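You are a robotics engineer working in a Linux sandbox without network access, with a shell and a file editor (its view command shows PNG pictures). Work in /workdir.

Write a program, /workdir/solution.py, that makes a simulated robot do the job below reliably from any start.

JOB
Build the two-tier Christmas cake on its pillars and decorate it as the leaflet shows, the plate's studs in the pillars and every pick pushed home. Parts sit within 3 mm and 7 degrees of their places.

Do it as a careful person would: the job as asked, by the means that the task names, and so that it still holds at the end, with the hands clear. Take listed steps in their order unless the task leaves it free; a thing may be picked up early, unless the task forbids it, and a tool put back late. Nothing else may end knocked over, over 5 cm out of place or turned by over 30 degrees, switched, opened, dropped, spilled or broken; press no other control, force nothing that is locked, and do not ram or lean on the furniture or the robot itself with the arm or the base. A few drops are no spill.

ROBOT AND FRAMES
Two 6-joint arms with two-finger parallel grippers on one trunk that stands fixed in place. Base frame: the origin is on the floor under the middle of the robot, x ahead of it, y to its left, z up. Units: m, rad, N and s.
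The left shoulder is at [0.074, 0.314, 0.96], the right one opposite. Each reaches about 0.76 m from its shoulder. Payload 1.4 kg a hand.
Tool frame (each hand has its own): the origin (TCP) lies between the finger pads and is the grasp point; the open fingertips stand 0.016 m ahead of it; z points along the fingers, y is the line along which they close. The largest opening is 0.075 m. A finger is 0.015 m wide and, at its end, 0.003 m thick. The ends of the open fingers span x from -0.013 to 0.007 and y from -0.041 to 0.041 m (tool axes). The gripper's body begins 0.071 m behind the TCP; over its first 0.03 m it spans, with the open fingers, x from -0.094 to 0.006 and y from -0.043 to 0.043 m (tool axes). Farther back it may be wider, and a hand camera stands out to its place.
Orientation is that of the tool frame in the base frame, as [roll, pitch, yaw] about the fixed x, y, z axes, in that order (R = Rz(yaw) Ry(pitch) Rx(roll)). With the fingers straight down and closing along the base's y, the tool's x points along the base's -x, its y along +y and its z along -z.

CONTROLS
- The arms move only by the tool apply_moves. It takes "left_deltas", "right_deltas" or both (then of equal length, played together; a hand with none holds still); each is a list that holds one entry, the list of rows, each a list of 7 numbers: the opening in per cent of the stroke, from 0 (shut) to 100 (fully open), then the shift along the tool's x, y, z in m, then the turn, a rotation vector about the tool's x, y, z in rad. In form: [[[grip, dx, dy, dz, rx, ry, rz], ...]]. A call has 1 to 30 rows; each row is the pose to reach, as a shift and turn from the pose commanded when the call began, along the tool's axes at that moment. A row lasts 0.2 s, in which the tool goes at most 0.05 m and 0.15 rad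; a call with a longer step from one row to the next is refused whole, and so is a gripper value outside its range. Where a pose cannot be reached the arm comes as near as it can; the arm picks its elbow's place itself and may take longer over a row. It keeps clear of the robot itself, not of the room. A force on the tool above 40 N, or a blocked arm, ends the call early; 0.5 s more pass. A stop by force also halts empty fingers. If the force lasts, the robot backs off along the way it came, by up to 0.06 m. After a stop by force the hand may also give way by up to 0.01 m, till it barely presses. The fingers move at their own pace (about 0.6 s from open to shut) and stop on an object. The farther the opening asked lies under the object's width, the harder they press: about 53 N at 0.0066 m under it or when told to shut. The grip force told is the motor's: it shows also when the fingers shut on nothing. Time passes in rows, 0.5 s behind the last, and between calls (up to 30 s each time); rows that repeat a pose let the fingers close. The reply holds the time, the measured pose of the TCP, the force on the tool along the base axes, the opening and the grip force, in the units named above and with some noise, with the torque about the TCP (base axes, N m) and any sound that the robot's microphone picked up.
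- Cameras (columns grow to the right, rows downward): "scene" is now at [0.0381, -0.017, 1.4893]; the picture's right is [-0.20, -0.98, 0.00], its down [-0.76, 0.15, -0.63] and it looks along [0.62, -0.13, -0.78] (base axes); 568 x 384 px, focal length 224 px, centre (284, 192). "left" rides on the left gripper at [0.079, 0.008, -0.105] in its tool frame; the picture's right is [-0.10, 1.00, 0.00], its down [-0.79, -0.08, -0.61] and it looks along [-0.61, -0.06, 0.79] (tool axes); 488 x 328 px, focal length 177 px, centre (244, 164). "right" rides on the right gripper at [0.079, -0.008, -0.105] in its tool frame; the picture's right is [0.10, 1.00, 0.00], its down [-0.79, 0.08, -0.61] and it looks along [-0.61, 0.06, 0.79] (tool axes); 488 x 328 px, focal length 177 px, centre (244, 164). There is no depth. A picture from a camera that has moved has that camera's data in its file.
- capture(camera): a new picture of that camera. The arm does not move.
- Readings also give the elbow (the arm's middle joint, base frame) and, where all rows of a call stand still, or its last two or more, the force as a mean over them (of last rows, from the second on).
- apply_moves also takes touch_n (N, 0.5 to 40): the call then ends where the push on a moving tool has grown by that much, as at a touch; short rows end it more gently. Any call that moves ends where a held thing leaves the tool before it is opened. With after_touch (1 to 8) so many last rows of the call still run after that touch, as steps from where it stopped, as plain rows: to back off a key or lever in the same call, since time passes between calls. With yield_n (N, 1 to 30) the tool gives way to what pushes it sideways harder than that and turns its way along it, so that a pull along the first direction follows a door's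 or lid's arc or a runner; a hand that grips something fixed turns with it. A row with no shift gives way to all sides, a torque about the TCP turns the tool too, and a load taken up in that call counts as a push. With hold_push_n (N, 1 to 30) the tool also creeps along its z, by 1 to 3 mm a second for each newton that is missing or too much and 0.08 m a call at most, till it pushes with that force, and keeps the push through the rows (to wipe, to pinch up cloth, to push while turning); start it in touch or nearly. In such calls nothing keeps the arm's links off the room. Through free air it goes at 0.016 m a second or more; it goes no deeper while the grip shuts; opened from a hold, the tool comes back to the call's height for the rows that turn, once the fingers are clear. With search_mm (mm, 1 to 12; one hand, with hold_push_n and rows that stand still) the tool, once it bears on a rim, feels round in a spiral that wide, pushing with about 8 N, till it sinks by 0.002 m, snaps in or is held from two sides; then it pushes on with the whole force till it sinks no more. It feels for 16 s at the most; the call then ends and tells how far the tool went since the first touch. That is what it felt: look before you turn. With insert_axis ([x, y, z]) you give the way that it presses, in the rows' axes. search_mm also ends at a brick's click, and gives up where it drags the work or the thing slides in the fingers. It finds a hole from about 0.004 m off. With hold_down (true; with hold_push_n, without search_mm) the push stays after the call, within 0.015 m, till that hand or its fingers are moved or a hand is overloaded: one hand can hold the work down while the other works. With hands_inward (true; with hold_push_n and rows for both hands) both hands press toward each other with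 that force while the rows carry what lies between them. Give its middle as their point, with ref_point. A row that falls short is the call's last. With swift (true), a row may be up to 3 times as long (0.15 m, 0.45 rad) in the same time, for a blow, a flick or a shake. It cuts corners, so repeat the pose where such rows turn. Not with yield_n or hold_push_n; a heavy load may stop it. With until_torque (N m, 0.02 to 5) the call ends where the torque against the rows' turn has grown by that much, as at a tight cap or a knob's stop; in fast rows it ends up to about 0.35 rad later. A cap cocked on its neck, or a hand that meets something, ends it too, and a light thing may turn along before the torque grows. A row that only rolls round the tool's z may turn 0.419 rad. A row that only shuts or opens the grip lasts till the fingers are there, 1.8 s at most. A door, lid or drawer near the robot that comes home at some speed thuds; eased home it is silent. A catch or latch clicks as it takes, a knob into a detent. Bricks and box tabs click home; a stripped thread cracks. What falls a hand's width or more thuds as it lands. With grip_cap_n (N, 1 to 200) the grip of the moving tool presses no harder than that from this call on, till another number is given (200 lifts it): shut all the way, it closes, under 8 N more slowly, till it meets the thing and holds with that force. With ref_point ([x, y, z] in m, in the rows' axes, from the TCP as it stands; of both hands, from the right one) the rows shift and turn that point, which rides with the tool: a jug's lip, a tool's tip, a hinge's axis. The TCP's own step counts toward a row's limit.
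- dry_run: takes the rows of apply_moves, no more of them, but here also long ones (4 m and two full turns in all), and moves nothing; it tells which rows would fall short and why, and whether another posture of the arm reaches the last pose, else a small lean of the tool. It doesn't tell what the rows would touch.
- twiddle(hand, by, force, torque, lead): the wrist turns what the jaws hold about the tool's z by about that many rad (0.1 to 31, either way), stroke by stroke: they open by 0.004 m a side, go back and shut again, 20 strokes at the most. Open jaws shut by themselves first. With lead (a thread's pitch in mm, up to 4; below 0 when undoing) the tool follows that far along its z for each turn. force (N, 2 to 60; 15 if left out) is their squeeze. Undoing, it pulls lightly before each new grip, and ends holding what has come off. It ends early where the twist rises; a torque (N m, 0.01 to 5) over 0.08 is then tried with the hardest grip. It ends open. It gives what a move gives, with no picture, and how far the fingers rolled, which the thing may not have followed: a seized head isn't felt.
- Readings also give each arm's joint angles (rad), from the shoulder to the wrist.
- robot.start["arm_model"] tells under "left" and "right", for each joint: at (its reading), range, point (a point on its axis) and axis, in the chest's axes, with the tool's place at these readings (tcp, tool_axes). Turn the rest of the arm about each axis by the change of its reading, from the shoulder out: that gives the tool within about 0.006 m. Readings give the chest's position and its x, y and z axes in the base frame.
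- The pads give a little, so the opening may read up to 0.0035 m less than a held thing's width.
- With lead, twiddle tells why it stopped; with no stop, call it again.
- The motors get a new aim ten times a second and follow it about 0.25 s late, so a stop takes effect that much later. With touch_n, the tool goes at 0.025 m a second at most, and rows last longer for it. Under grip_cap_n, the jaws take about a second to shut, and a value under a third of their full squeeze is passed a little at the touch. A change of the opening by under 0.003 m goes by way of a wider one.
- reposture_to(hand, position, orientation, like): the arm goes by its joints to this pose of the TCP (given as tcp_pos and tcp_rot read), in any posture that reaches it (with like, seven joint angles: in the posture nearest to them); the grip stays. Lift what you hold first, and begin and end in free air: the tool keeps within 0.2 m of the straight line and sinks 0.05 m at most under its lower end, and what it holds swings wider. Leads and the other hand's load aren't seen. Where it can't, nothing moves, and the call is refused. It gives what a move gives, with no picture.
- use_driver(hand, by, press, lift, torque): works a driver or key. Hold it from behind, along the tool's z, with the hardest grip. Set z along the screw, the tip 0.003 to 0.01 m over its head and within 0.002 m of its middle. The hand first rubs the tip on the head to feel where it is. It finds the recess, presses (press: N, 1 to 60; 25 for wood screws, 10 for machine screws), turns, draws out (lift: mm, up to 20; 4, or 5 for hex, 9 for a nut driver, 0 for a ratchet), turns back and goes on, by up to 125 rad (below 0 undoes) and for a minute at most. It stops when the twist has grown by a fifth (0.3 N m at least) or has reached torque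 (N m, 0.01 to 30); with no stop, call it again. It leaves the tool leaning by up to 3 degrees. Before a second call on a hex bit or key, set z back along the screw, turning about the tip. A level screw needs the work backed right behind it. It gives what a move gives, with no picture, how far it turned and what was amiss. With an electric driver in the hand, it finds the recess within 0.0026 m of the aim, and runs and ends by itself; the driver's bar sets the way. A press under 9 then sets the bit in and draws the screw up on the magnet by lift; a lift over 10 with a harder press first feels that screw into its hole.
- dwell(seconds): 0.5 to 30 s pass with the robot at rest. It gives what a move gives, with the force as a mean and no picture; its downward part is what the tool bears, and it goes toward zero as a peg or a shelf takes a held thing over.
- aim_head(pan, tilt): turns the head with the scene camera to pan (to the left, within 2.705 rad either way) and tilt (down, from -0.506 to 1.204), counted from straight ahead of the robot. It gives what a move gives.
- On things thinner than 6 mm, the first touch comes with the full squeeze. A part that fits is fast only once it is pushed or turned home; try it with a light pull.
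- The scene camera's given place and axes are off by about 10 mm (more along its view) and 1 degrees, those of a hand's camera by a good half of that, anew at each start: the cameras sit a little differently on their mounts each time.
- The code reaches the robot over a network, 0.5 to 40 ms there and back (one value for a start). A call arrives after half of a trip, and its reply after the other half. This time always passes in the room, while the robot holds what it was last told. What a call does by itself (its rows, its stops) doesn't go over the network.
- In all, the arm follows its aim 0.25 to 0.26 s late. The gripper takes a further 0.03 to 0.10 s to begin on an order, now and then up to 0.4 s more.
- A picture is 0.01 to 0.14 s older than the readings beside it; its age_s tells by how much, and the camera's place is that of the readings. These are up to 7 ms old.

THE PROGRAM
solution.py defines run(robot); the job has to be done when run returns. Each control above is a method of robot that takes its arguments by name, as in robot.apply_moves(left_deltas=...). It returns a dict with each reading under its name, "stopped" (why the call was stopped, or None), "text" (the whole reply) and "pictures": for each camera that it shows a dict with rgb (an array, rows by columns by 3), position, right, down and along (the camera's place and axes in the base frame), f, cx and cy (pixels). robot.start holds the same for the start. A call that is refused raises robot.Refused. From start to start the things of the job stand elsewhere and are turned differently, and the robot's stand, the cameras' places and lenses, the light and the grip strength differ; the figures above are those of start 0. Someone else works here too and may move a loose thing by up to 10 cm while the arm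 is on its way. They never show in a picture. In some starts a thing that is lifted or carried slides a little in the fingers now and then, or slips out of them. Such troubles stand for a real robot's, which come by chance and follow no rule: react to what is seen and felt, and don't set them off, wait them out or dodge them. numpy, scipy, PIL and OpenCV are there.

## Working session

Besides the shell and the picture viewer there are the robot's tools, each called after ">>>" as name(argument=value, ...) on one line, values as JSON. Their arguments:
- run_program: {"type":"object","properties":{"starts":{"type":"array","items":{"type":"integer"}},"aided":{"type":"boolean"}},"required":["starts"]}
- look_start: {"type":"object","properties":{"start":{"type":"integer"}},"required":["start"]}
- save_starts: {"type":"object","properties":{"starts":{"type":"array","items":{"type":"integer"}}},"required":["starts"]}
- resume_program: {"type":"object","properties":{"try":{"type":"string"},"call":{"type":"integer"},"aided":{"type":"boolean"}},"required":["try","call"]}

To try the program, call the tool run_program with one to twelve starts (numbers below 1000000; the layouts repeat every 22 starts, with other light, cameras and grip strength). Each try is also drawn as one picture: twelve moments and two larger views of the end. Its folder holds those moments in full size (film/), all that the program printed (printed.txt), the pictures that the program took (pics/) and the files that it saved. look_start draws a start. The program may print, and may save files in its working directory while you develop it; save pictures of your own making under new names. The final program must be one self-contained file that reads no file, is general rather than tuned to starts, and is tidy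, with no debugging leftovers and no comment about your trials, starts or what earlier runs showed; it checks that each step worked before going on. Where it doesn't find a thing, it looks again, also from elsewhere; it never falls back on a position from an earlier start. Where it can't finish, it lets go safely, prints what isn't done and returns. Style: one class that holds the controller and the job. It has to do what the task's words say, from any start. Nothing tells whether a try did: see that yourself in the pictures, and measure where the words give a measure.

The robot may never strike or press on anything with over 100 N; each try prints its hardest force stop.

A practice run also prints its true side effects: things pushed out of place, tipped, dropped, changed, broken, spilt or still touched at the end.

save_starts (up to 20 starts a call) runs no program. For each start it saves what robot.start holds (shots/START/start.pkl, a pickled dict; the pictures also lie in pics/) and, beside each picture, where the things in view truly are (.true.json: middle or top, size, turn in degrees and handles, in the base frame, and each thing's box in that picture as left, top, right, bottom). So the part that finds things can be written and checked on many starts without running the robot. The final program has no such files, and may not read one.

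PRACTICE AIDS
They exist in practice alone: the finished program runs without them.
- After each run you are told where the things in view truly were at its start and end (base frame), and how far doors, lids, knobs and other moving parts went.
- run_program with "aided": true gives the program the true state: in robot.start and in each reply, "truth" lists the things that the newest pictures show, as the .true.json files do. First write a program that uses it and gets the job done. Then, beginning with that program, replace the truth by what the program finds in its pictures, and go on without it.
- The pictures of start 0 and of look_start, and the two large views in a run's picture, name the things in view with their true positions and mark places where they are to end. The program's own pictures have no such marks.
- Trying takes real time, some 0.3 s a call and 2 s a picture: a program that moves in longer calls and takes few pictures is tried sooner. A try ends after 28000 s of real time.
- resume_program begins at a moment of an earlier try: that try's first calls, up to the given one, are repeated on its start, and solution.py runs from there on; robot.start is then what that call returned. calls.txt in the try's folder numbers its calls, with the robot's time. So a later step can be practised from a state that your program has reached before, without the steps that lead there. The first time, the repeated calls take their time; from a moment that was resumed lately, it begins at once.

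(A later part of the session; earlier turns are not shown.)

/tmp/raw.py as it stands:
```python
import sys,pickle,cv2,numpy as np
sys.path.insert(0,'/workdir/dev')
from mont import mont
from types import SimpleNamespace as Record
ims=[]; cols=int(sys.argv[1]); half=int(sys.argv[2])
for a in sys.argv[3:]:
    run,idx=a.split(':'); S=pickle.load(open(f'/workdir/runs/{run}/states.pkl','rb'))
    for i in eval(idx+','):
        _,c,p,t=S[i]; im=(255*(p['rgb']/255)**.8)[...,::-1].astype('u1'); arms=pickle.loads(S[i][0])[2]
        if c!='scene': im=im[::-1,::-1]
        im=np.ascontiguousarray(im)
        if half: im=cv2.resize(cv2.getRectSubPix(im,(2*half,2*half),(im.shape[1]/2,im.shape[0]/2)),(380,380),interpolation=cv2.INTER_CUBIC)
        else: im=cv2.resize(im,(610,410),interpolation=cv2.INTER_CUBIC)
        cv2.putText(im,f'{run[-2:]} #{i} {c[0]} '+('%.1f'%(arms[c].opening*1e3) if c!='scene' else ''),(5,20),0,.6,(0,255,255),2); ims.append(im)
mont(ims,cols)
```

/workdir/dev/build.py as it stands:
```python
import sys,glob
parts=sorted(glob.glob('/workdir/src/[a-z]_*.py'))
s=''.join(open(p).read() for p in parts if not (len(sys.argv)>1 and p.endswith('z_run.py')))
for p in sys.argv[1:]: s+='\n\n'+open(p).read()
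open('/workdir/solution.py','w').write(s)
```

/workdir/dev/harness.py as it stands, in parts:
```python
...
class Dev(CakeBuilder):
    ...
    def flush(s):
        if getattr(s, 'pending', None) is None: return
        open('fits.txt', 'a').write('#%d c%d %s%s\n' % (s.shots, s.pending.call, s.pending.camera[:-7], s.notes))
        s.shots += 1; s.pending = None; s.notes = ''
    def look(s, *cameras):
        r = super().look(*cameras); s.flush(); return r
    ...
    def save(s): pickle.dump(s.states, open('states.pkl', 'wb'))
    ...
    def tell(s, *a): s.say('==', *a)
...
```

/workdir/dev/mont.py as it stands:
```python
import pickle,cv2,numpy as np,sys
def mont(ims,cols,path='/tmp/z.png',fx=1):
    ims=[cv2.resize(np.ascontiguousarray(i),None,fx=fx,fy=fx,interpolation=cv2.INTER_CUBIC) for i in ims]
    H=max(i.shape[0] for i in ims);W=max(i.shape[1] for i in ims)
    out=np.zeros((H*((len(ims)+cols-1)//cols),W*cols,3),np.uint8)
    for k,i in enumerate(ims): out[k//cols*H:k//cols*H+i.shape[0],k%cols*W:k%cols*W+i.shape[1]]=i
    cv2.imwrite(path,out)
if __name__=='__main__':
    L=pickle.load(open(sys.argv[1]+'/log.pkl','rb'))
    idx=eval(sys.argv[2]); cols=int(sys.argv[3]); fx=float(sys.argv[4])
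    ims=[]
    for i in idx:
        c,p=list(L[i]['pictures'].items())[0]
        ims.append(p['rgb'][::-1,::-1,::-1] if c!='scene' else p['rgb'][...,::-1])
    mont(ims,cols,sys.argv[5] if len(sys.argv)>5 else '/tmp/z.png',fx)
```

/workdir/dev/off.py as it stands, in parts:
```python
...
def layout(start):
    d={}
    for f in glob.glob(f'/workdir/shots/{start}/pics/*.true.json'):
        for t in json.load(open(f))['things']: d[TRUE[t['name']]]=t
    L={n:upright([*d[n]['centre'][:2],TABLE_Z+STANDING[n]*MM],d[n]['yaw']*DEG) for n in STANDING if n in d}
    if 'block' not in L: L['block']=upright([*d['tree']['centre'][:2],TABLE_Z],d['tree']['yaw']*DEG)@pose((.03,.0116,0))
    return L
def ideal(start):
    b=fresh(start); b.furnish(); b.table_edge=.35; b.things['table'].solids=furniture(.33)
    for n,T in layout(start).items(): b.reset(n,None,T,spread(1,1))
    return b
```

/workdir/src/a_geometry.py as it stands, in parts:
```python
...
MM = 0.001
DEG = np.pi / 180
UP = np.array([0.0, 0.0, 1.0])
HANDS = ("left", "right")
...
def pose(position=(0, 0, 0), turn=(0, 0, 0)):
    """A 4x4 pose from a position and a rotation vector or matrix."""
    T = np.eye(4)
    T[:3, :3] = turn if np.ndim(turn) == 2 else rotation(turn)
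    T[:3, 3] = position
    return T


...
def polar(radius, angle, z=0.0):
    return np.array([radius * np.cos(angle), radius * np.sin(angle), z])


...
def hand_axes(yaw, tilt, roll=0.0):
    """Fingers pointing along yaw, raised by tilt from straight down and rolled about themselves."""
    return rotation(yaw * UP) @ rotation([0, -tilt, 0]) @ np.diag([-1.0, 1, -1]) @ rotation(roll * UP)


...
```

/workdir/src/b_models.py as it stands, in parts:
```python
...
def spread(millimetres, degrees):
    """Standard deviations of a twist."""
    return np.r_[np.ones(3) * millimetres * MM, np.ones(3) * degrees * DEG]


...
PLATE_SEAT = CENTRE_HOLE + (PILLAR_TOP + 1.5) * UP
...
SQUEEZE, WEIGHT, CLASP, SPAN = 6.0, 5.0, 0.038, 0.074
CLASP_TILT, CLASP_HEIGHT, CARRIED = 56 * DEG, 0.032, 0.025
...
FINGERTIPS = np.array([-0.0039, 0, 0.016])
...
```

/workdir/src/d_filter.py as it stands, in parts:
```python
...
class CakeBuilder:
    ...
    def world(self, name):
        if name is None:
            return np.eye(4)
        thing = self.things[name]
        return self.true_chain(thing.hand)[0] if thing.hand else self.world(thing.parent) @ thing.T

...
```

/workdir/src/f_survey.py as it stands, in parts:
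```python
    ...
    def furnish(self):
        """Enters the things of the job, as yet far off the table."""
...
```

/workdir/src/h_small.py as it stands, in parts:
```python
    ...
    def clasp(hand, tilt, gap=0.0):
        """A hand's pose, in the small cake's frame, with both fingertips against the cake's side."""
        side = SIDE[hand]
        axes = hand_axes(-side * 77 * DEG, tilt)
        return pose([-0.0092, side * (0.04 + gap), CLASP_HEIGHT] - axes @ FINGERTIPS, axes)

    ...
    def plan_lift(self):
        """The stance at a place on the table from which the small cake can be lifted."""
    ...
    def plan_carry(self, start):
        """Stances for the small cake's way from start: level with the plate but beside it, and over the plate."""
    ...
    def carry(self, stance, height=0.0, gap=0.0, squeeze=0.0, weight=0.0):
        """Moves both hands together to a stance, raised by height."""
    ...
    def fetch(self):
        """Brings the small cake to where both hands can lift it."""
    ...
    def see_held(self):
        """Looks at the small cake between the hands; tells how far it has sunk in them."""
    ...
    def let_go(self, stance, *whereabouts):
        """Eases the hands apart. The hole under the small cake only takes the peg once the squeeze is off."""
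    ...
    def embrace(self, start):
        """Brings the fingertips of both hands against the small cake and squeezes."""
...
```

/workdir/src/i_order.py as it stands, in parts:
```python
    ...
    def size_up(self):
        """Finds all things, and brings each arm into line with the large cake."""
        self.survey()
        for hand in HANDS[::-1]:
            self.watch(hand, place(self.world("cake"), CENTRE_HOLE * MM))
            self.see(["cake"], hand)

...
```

View /tmp/z.png

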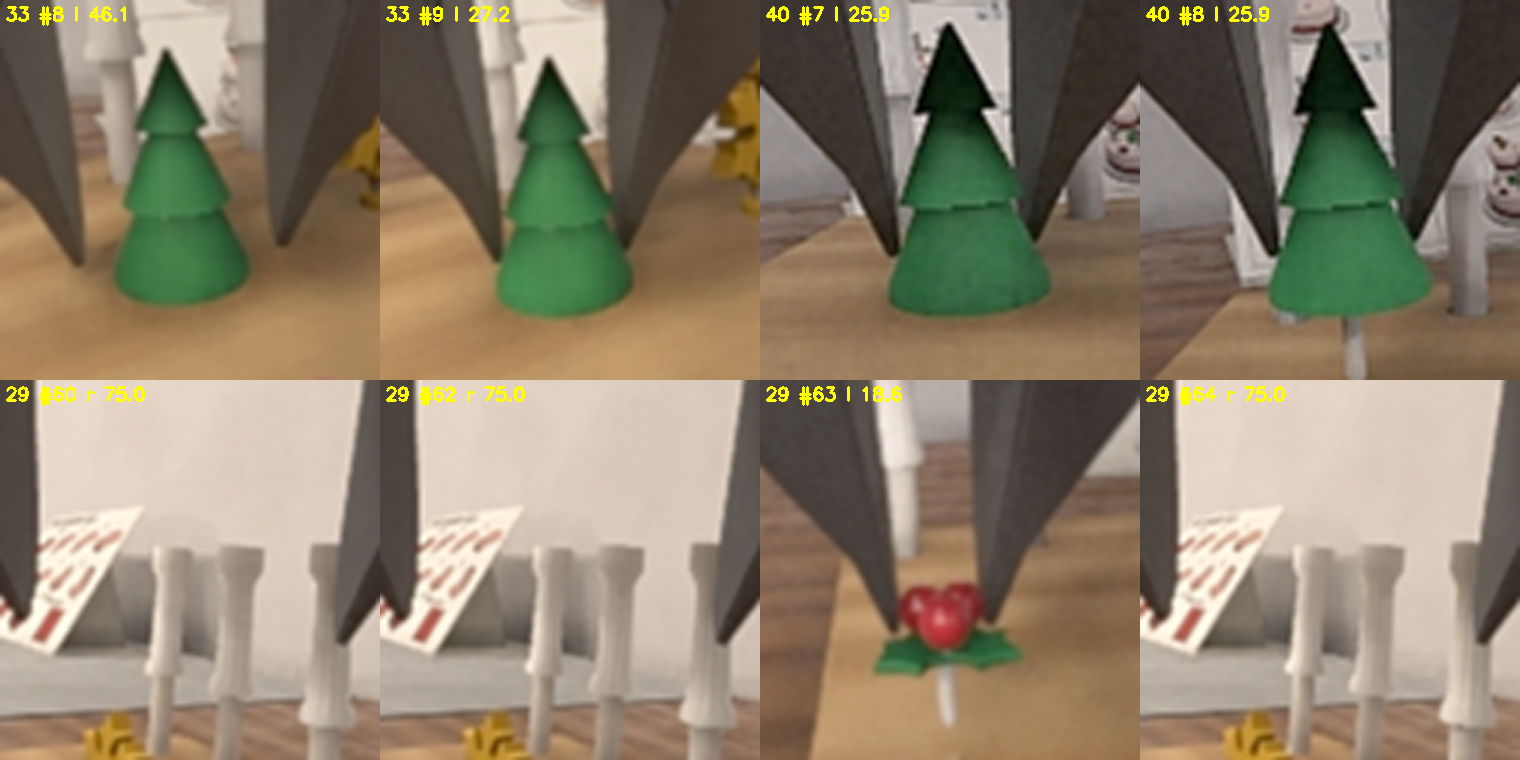

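```bash
cd /workdir; for s in 23 25 26 31 32 35 37 38 42; do echo "--- $s"; grep -A200 'checkpoint small' runs/043_start$s/log.txt | grep -E ' carry |held|SOUND' | sed -e 's/ | est.*//' -e 's/array(//g' -e 's/true.*tilt/tilt/' | cut -d' ' -f2- | cut -c1-175 | sed -n 3,9p; done
```

```text
--- 23
c619 carry [451.3 -259.9 740.1] 0.0 6.0 span 72.6 ([3.1, 4.8, -6.7]), [-2.3, 9.8, 3.5]) ([2.5, -2.7, -1.2]), [0.5, -7.5, 0.5])
c620 carry [451.3 -259.9 765.1] 0.0 6.0 span 71.4 ([2.6, 5.3, -4.4]), [3.9, 0.9, -3.6]) ([1.8, -3.2, -1.0]), [0.8, -5.9, -3.4])
c622 held [-99.9 -219.2 -136.0] [-3.4 0.1 -0.1] [13.1 -2.8 -35.1 -2.4 -0.6 -2.3] span 77.7 tilt 4 yaw -92.0
c623 carry [453.3 -219.2 956.0] 0.0 6.0 span 71.2 ([4.1, 5.1, -5.2]), [1.6, 4.2, -1.9]) ([3.1, -3.8, -0.3]), [-0.6, -5.9, -3.4])
c625 held [-99.0 -176.4 53.6] [0.1 0.8 -2.1] [12.8 -1.8 -37.0 -0.8 0.1 -3.3] span 75.6 tilt 0 yaw -93.0
c626 carry [554.4 -44.1 957.9] 0.0 6.0 span 70.0 ([2.4, 4.5, -5.3]), [-5.2, 7.4, -3.1]) ([3.5, -5.4, -4.0]), [-2.8, -6.8, -3.1])
c628 held [-0.9 -3.8 52.3] [-4.3 10.7 -5.0] [9.1 -5.5 -43.2 -5.9 10.6 -4.4] span 75.5 tilt 13 yaw -92.0
--- 25
c683 carry [423.9 -233.6 740.3] 0.0 6.0 span 72.6 ([0.2, 3.5, -5.4]), [-1.4, 8.0, 2.6]) ([2.0, -3.8, -2.4]), [-0.8, -6.6, 1.2])
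c684 carry [423.9 -233.6 765.3] 0.0 6.0 span 70.1 ([-0.6, 5.3, -2.8]), [1.5, 3.6, -4.3]) ([3.9, -4.5, -1.5]), [1.6, -6.0, -3.3])
c686 held [-121.6 -191.7 -136.8] [-2.6 1.4 -3.5] [12.0 -0.2 -36.1 0.6 1.0 -2.2] span 75.6 tilt 3 yaw -132.0
c687 carry [423.2 -234.2 956.7] 0.0 6.0 span 72.0 ([-1.0, 4.2, -5.8]), [0.6, 5.9, -4.3]) ([1.6, -3.8, -1.5]), [-0.1, -5.4, -2.5])
c689 held [-120.1 -190.8 53.3] [-1.3 -0.1 -4.0] [12.4 0.1 -38.8 0.2 0.1 -3.1] span 74.8 tilt 2 yaw -132.0
== SOUND ['heard: thud, thud']
c690 carry [547.1 -44.9 959.4] 0.0 6.0 span 41.0 ([2.1, 17.8, -19.5]), [-4.1, 0.5, -1.8]) ([3.9, -20.3, -15.3]), [-3.1, -0.9, -1.4])
--- 26
c629 carry [416.8 -231.9 740.2] 0.0 6.0 span 73.2 ([3.0, 3.5, -5.7]), [-2.1, 6.5, 2.5]) ([1.9, -3.2, -2.2]), [0.3, -5.4, 0.5])
c630 carry [416.8 -231.9 765.2] 0.0 6.0 span 70.9 ([0.1, 5.0, -4.1]), [1.4, 3.6, -4.5]) ([2.0, -4.0, -1.0]), [1.5, -5.0, -3.5])
c632 held [-123.1 -203.5 -137.4] [-1.4 0.7 -1.8] [12.5 0.2 -36.2 0.1 0.1 -1.5] span 76.1 tilt 2 yaw -95.0
c633 carry [417.3 -231.3 957.0] 0.0 6.0 span 72.3 ([3.0, 4.3, -10.9]), [-2.5, 8.5, -3.4]) ([2.2, -3.9, -0.4]), [-0.9, -5.2, -3.8])
c635 held [-124.2 -198.1 56.2] [6.1 2.8 -12.1] [11.1 1.2 -38.7 0.6 2.9 -1.5] span 74.7 tilt 6 yaw -105.0
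c636 carry [542.3 -28.8 959.5] 0.0 6.0 span 71.4 ([2.6, 4.2, -6.7]), [-2.7, 5.9, -2.6]) ([2.9, -4.2, -5.8]), [-2.2, -5.5, -2.9])
c638 held [-0.0 0.6 58.6] [1.5 3.2 -2.1] [11.3 -0.3 -39.4 0.0 2.8 -1.5] span 76.0 tilt 3 yaw -95.0
--- 31
c630 carry [455.0 -233.0 740.3] 0.0 6.0 span 71.5 ([-0.2, 4.7, -5.5]), [-1.8, 6.6, 2.1]) ([1.2, -3.7, -2.4]), [1.1, -6.3, 1.6])
c631 carry [455.0 -233.0 765.3] 0.0 6.0 span 69.7 ([-0.2, 5.2, -2.1]), [2.0, 3.6, -4.6]) ([2.5, -4.9, -1.0]), [0.3, -5.1, -3.5])
c633 held [-123.7 -171.7 -138.3] [-2.3 -0.5 -2.7] [13.3 1.8 -35.8 2.7 -1.0 -1.9] span 76.6 tilt 2 yaw -85.0
== SOUND ['heard: thud']
c634 carry [455.1 -232.8 956.4] 0.0 6.0 span 50.0 ([8.5, 14.9, -19.6]), [-2.1, 1.5, -0.9]) ([2.0, -14.3, -10.4]), [-0.5, -0.2, -1.2])
c639 carry [455.1 -232.8 961.4] 0.0 6.0 span 47.2 ([5.7, 16.2, -19.6]), [-3.7, 3.3, -0.5]) ([-1.2, -15.1, -15.3]), [1.8, -1.0, -0.1])
c640 carry [455.0 -233.0 774.1] 0.0 6.0 span 43.9 ([-1.1, 20.5, -24.6]), [-1.7, 2.0, 1.0]) ([0.3, -16.1, -12.9]), [-1.0, 0.6, 0.0])
--- 32
c703 carry [463.9 -200.6 740.1] 0.0 6.0 span 73.1 ([2.9, 3.5, -3.6]), [-0.6, 7.4, 1.9]) ([2.0, -3.2, -0.0]), [-0.3, -6.8, 1.3])
c704 carry [463.9 -200.6 765.1] 0.0 6.0 span 72.2 ([0.3, 4.1, -1.4]), [-0.9, 4.5, -4.0]) ([3.0, -3.6, 0.3]), [0.3, -4.3, -2.6])
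c706 held [-107.8 -236.0 -138.0] [-3.1 1.3 -2.3] [12.6 -1.5 -34.4 -0.5 0.4 -1.6] span 77.7 tilt 3 yaw -72.0
c707 carry [466.1 -199.5 955.6] 0.0 6.0 span 74.2 ([-0.5, 2.5, -5.3]), [-2.0, 6.1, -3.3]) ([2.5, -3.4, 0.6]), [1.1, -5.8, -4.3])
c709 held [-105.0 -232.0 53.6] [1.0 1.4 -3.7] [11.9 -1.2 -35.9 -0.3 1.3 -3.2] span 76.0 tilt 2 yaw -72.0
== SOUND ['heard: thud']
c710 carry [574.1 32.4 957.2] 0.0 6.0 span 42.3 ([3.2, 17.2, -16.4]), [-4.6, 1.3, -1.8]) ([8.0, -19.7, -14.1]), [-4.0, -0.4, -2.3])
--- 35
c683 carry [462.1 -231.0 740.1] 0.0 6.0 span 72.9 ([2.4, 3.6, -5.3]), [-1.8, 6.8, 1.7]) ([0.9, -3.4, -1.7]), [0.7, -7.3, 1.2])
c684 carry [462.1 -231.0 765.1] 0.0 6.0 span 71.1 ([2.8, 4.3, -2.3]), [1.5, 2.4, -3.8]) ([2.0, -4.4, -0.2]), [0.9, -4.6, -2.7])
c686 held [-168.7 -254.1 -137.4] [-3.5 0.6 0.1] [13.1 -1.3 -35.0 -0.7 -0.5 -0.7] span 77.5 tilt 3 yaw -96.0
c687 carry [463.9 -230.8 955.5] 0.0 6.0 span 48.9 ([9.1, 15.8, -22.0]), [0.3, -0.9, -0.1]) ([2.3, -15.2, -10.6]), [-0.1, -0.5, -1.3])
c692 carry [463.9 -230.8 960.5] 0.0 6.0 span 49.3 ([6.9, 16.0, -19.2]), [-2.6, 2.9, -0.7]) ([0.3, -13.6, -13.5]), [1.4, -1.3, 0.9])
c693 carry [462.1 -231.0 773.1] 0.0 6.0 span 44.4 ([-0.6, 20.2, -27.4]), [0.4, 0.5, 1.5]) ([0.8, -16.5, -13.4]), [-1.7, 1.1, -0.1])
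c694 carry [462.1 -231.0 743.1] 0.0 6.0 span 44.6 ([1.0, 16.7, -18.6]), [-0.5, -0.6, 2.9]) ([-0.6, -17.7, -15.0]), [-1.0, 0.4, 5.8])
--- 37
c606 carry [418.3 -231.1 740.2] 0.0 6.0 span 72.0 ([1.7, 4.2, -5.2]), [-1.9, 7.9, 2.8]) ([2.9, -3.8, -0.9]), [0.1, -7.4, 2.7])
c607 carry [418.3 -231.1 765.2] 0.0 6.0 span 71.7 ([0.2, 4.4, -3.3]), [1.6, 3.4, -3.3]) ([3.8, -3.9, 0.5]), [2.1, -4.6, -3.2])
c609 held [-134.6 -199.5 -137.7] [-1.1 1.8 -3.1] [11.8 0.4 -34.9 1.1 1.0 -2.4] span 76.4 tilt 2 yaw -112.0
== SOUND ['heard: thud']
c610 carry [420.4 -229.9 955.8] 0.0 6.0 span 51.1 ([1.3, 16.2, -21.4]), [-0.1, 0.5, -0.8]) ([5.4, -14.2, -6.8]), [-0.3, -0.1, -0.1])
c615 carry [420.4 -229.9 960.8] 0.0 6.0 span 46.7 ([1.3, 17.3, -18.6]), [2.0, -1.9, 1.1]) ([0.6, -15.7, -11.0]), [-0.1, 0.8, 0.7])
c616 carry [418.3 -231.1 773.2] 0.0 6.0 span 45.0 ([-0.5, 21.6, -28.0]), [-0.7, 0.6, 1.1]) ([3.7, -16.0, -10.9]), [-0.3, -0.3, 0.1])
--- 38
c690 carry [423.0 -233.5 740.2] 0.0 6.0 span 73.1 ([1.3, 4.7, -4.7]), [-1.6, 9.6, 3.7]) ([2.2, -2.2, -0.3]), [-1.6, -7.4, -0.3])
c691 carry [423.0 -233.5 765.2] 0.0 6.0 span 70.9 ([-0.3, 5.1, -3.5]), [3.0, 2.0, -3.7]) ([2.5, -4.0, -0.7]), [0.5, -5.9, -3.4])
c693 held [-109.5 -203.4 -136.0] [-2.9 1.1 -2.4] [12.9 -0.5 -34.5 -2.2 0.6 -1.0] span 75.6 tilt 3 yaw -110.0
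c694 carry [423.6 -232.6 955.3] 0.0 6.0 span 73.8 ([-2.9, 5.1, -9.9]), [-1.4, 8.1, -2.7]) ([1.3, -1.8, 0.4]), [1.4, -8.6, -4.4])
c696 held [-106.4 -198.4 54.6] [4.7 1.2 -4.0] [12.7 0.9 -36.7 -1.2 0.9 -2.5] span 74.4 tilt 4 yaw -110.0
c697 carry [535.4 -31.2 957.4] 0.0 6.0 span 43.0 ([4.7, 18.4, -17.4]), [-2.7, 1.3, -0.9]) ([4.1, -17.7, -14.3]), [-3.3, -1.1, -0.8])
c702 carry [535.4 -31.2 962.4] 0.0 6.0 span 42.9 ([2.6, 17.7, -15.9]), [-1.2, 1.3, -1.1]) ([3.5, -18.2, -16.7]), [-0.2, -0.6, -0.5])
--- 42
c651 carry [549.8 -207.3 740.6] 0.0 6.0 span 72.4 ([0.4, 4.5, -4.7]), [-2.7, 9.4, 2.2]) ([0.8, -3.2, 0.7]), [-1.0, -6.2, 0.6])
c652 carry [549.8 -207.3 765.6] 0.0 6.0 span 70.8 ([0.1, 4.0, -1.6]), [2.3, 2.9, -3.5]) ([3.3, -4.8, -1.1]), [1.0, -4.6, -3.1])
c654 held [-64.6 -225.5 -138.5] [-4.8 -7.5 4.1] [18.5 0.8 -35.7 -0.9 -8.1 -1.0] span 75.9 tilt 10 yaw -123.0
c655 carry [519.7 -207.8 956.4] 0.0 6.0 span 71.8 ([2.2, 5.0, -2.7]), [-0.8, 5.3, -3.5]) ([1.9, -3.3, 0.4]), [1.7, -7.3, -2.1])
c657 held [-90.7 -226.6 49.7] [-3.4 -11.4 -5.5] [21.3 1.1 -37.4 -1.6 -11.6 -0.9] span 74.4 tilt 12 yaw -132.0
c658 carry [621.9 17.3 958.1] 0.0 6.0 span 69.6 ([0.9, 6.1, -6.2]), [-6.1, 6.3, -3.3]) ([4.3, -4.4, -5.1]), [-5.0, -6.4, -2.7])
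c660 held [4.5 -2.1 57.1] [-2.9 -3.8 -3.9] [16.6 -0.8 -39.6 -3.5 -4.4 -0.6] span 74.8 tilt 5 yaw -131.0
```

```bash
cd /workdir; python3 /tmp/raw.py 3 0 043_start23:183,184,185,186,187,188
```

```text
(no output)
```

View /tmp/z.png

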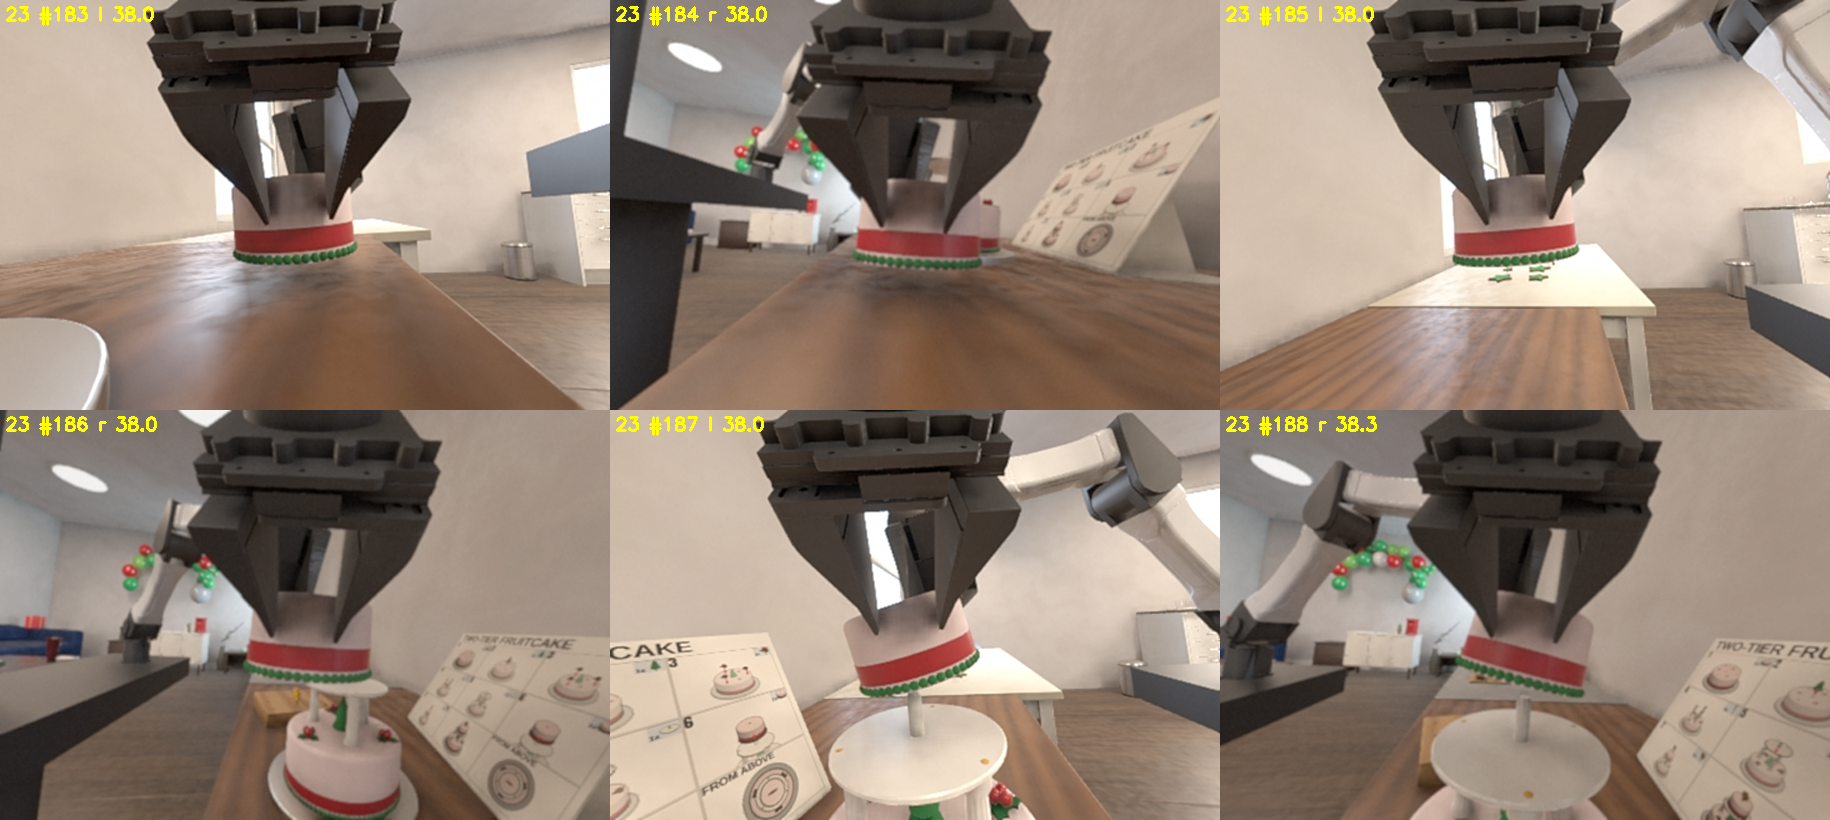

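```bash
cd /workdir; python3 - <<'EOF'
exec(open('/workdir/dev/off.py').read())
for s in range(22):
    L=layout(s); print(s,'cake %.3f %.3f'%tuple(L['cake'][:2,3]),'small %.3f %.3f'%tuple(L['small cake'][:2,3]),'plate %.3f %.3f'%tuple(L['plate'][:2,3]) if 'plate' in L else '', end=' ')
    b=ideal(s)
    try:
        st=b.plan_lift(); print('lift',st.point*1e3,'%.2f'%st.cost)
    except Trouble as e: print(e)
EOF
```

```text
0 cake 0.570 0.027 small 0.585 -0.183 plate 0.474 -0.340 lift [425.0 -170.0 740.0] 1.03
1 cake 0.556 -0.041 small 0.633 -0.276 plate 0.472 -0.405 lift [425.0 -260.0 740.0] 1.05
2 cake 0.598 -0.034 small 0.717 -0.264 plate 0.466 -0.339 the hands cannot get round the small cake
3 cake 0.551 -0.042 small 0.671 -0.292 plate 0.488 -0.303 the hands cannot get round the small cake
4 cake 0.539 -0.044 small 0.679 -0.271 plate 0.541 -0.447 lift [425.0 -230.0 740.0] 1.05
5 cake 0.564 -0.054 small 0.627 -0.300 plate 0.463 -0.410 lift [425.0 -260.0 740.0] 1.05
6 cake 0.617 -0.050 small 0.660 -0.263 plate 0.483 -0.381 lift [425.0 -230.0 740.0] 1.05
7 cake 0.538 -0.015 small 0.679 -0.235 plate 0.478 -0.338 the hands cannot get round the small cake
8 cake 0.568 -0.075 small 0.632 -0.303 plate 0.470 -0.360 the hands cannot get round the small cake
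9 cake 0.575 -0.053 small 0.664 -0.270 plate 0.531 -0.439 lift [450.0 -230.0 740.0] 1.04
10 cake 0.577 0.008 small 0.640 -0.240 plate 0.477 -0.314 lift [450.0 -140.0 740.0] 1.30
11 cake 0.543 -0.044 small 0.674 -0.285 plate 0.525 -0.454 lift [425.0 -230.0 740.0] 1.05
12 cake 0.618 -0.038 small 0.603 -0.243 plate 0.519 -0.444 lift [475.0 -170.0 740.0] 1.02
13 cake 0.627 0.015 small 0.661 -0.222 plate 0.476 -0.385 lift [425.0 -230.0 740.0] 1.05
14 cake 0.541 -0.016 small 0.476 -0.247 plate 0.526 -0.436 lift [425.0 -230.0 740.0] 0.99
15 cake 0.550 -0.026 small 0.693 -0.277 plate 0.528 -0.431 lift [425.0 -230.0 740.0] 1.06
16 cake 0.541 -0.041 small 0.698 -0.271 plate 0.473 -0.371 the hands cannot get round the small cake
17 cake 0.596 -0.071 small 0.647 -0.292 plate 0.542 -0.444 lift [475.0 -260.0 740.0] 1.03
18 cake 0.594 -0.033 small 0.650 -0.253 plate 0.528 -0.443 lift [475.0 -260.0 740.0] 1.03
19 cake 0.555 -0.025 small 0.698 -0.244 plate 0.521 -0.290 the hands cannot get round the small cake
20 cake 0.617 -0.016 small 0.532 -0.236 plate 0.564 -0.409 lift [475.0 -230.0 740.0] 0.99
21 cake 0.601 -0.055 small 0.687 -0.287 plate 0.531 -0.418 lift [475.0 -260.0 740.0] 1.04
```

```bash
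cd /workdir; python3 - <<'EOF'
p='src/h_small.py'; s=open(p).read()
s=s.replace('''        axes = hand_axes(-side * 77 * DEG, tilt)
        return pose([-0.0092, side * (0.04 + gap), CLASP_HEIGHT] - axes @ FINGERTIPS, axes)''','''        axes, chord = hand_axes(-side * 77 * DEG, tilt), 0.887 * np.sqrt(0.05 ** 2 - CLASP ** 2 / 4)
        return pose(polar(chord, side * 103 * DEG, CLASP_HEIGHT) + [0, side * gap, 0] - axes @ FINGERTIPS, axes)''')
open(p,'w').write(s)
EOF
cat > /tmp/e1.py <<'EOF'
PARAMS={(539,-44):(38,9),(575,-53):(38,9),(543,-44):(38,12),(618,-38):(60,6),(541,-16):(60,6),(550,-26):(60,9),(596,-71):(60,9),(594,-33):(72,6),(601,-55):(72,9),(556,-41):(50,9),(564,-54):(60,12),(627,15):(72,7.5)}
def run(robot):
    global CLASP,SQUEEZE
    b = Dev(robot)
    c=[t for t in robot.start['truth'] if t['name']=='large fruit cake'][0]['centre']
    CLASP,SQUEEZE=PARAMS[min(PARAMS,key=lambda k:np.hypot(k[0]-c[0]*1e3,k[1]-c[1]*1e3))]; b.tell('PARAMS',CLASP,SQUEEZE); CLASP*=MM
    try:
        b.furnish(); b.size_up()
        start=b.fetch(); T=b.things['plate'].T
        b.things['plate'].T=b.world('cake')@pose(PLATE_SEAT*MM); high,end=b.plan_carry(start); b.things['plate'].T=T
        b.tell('high', high.point * 1e3, high.tilt / DEG, high.yaw / DEG, high.cost, 'end', end.tilt / DEG, end.yaw / DEG, end.cost)
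        b.embrace(start)
        for st in (start,high,end,high,start,high,end,high,start):
            b.carry(st,CARRIED,0,SQUEEZE,WEIGHT); sunk=b.see_held()
        b.carry(start,max(sunk,0),0,SQUEEZE)
        b.let_go(start, None, pose(start.point), spread((15, 15, 0.2), 0.05))
        b.look(*HANDS)
    except Trouble as e:
        b.tell('GAVE UP', e, b.reading['time'])
    finally:
        b.flush(); b.save()
EOF
python3 dev/build.py dev/harness.py /tmp/e1.py
```

```text
(no output)
```

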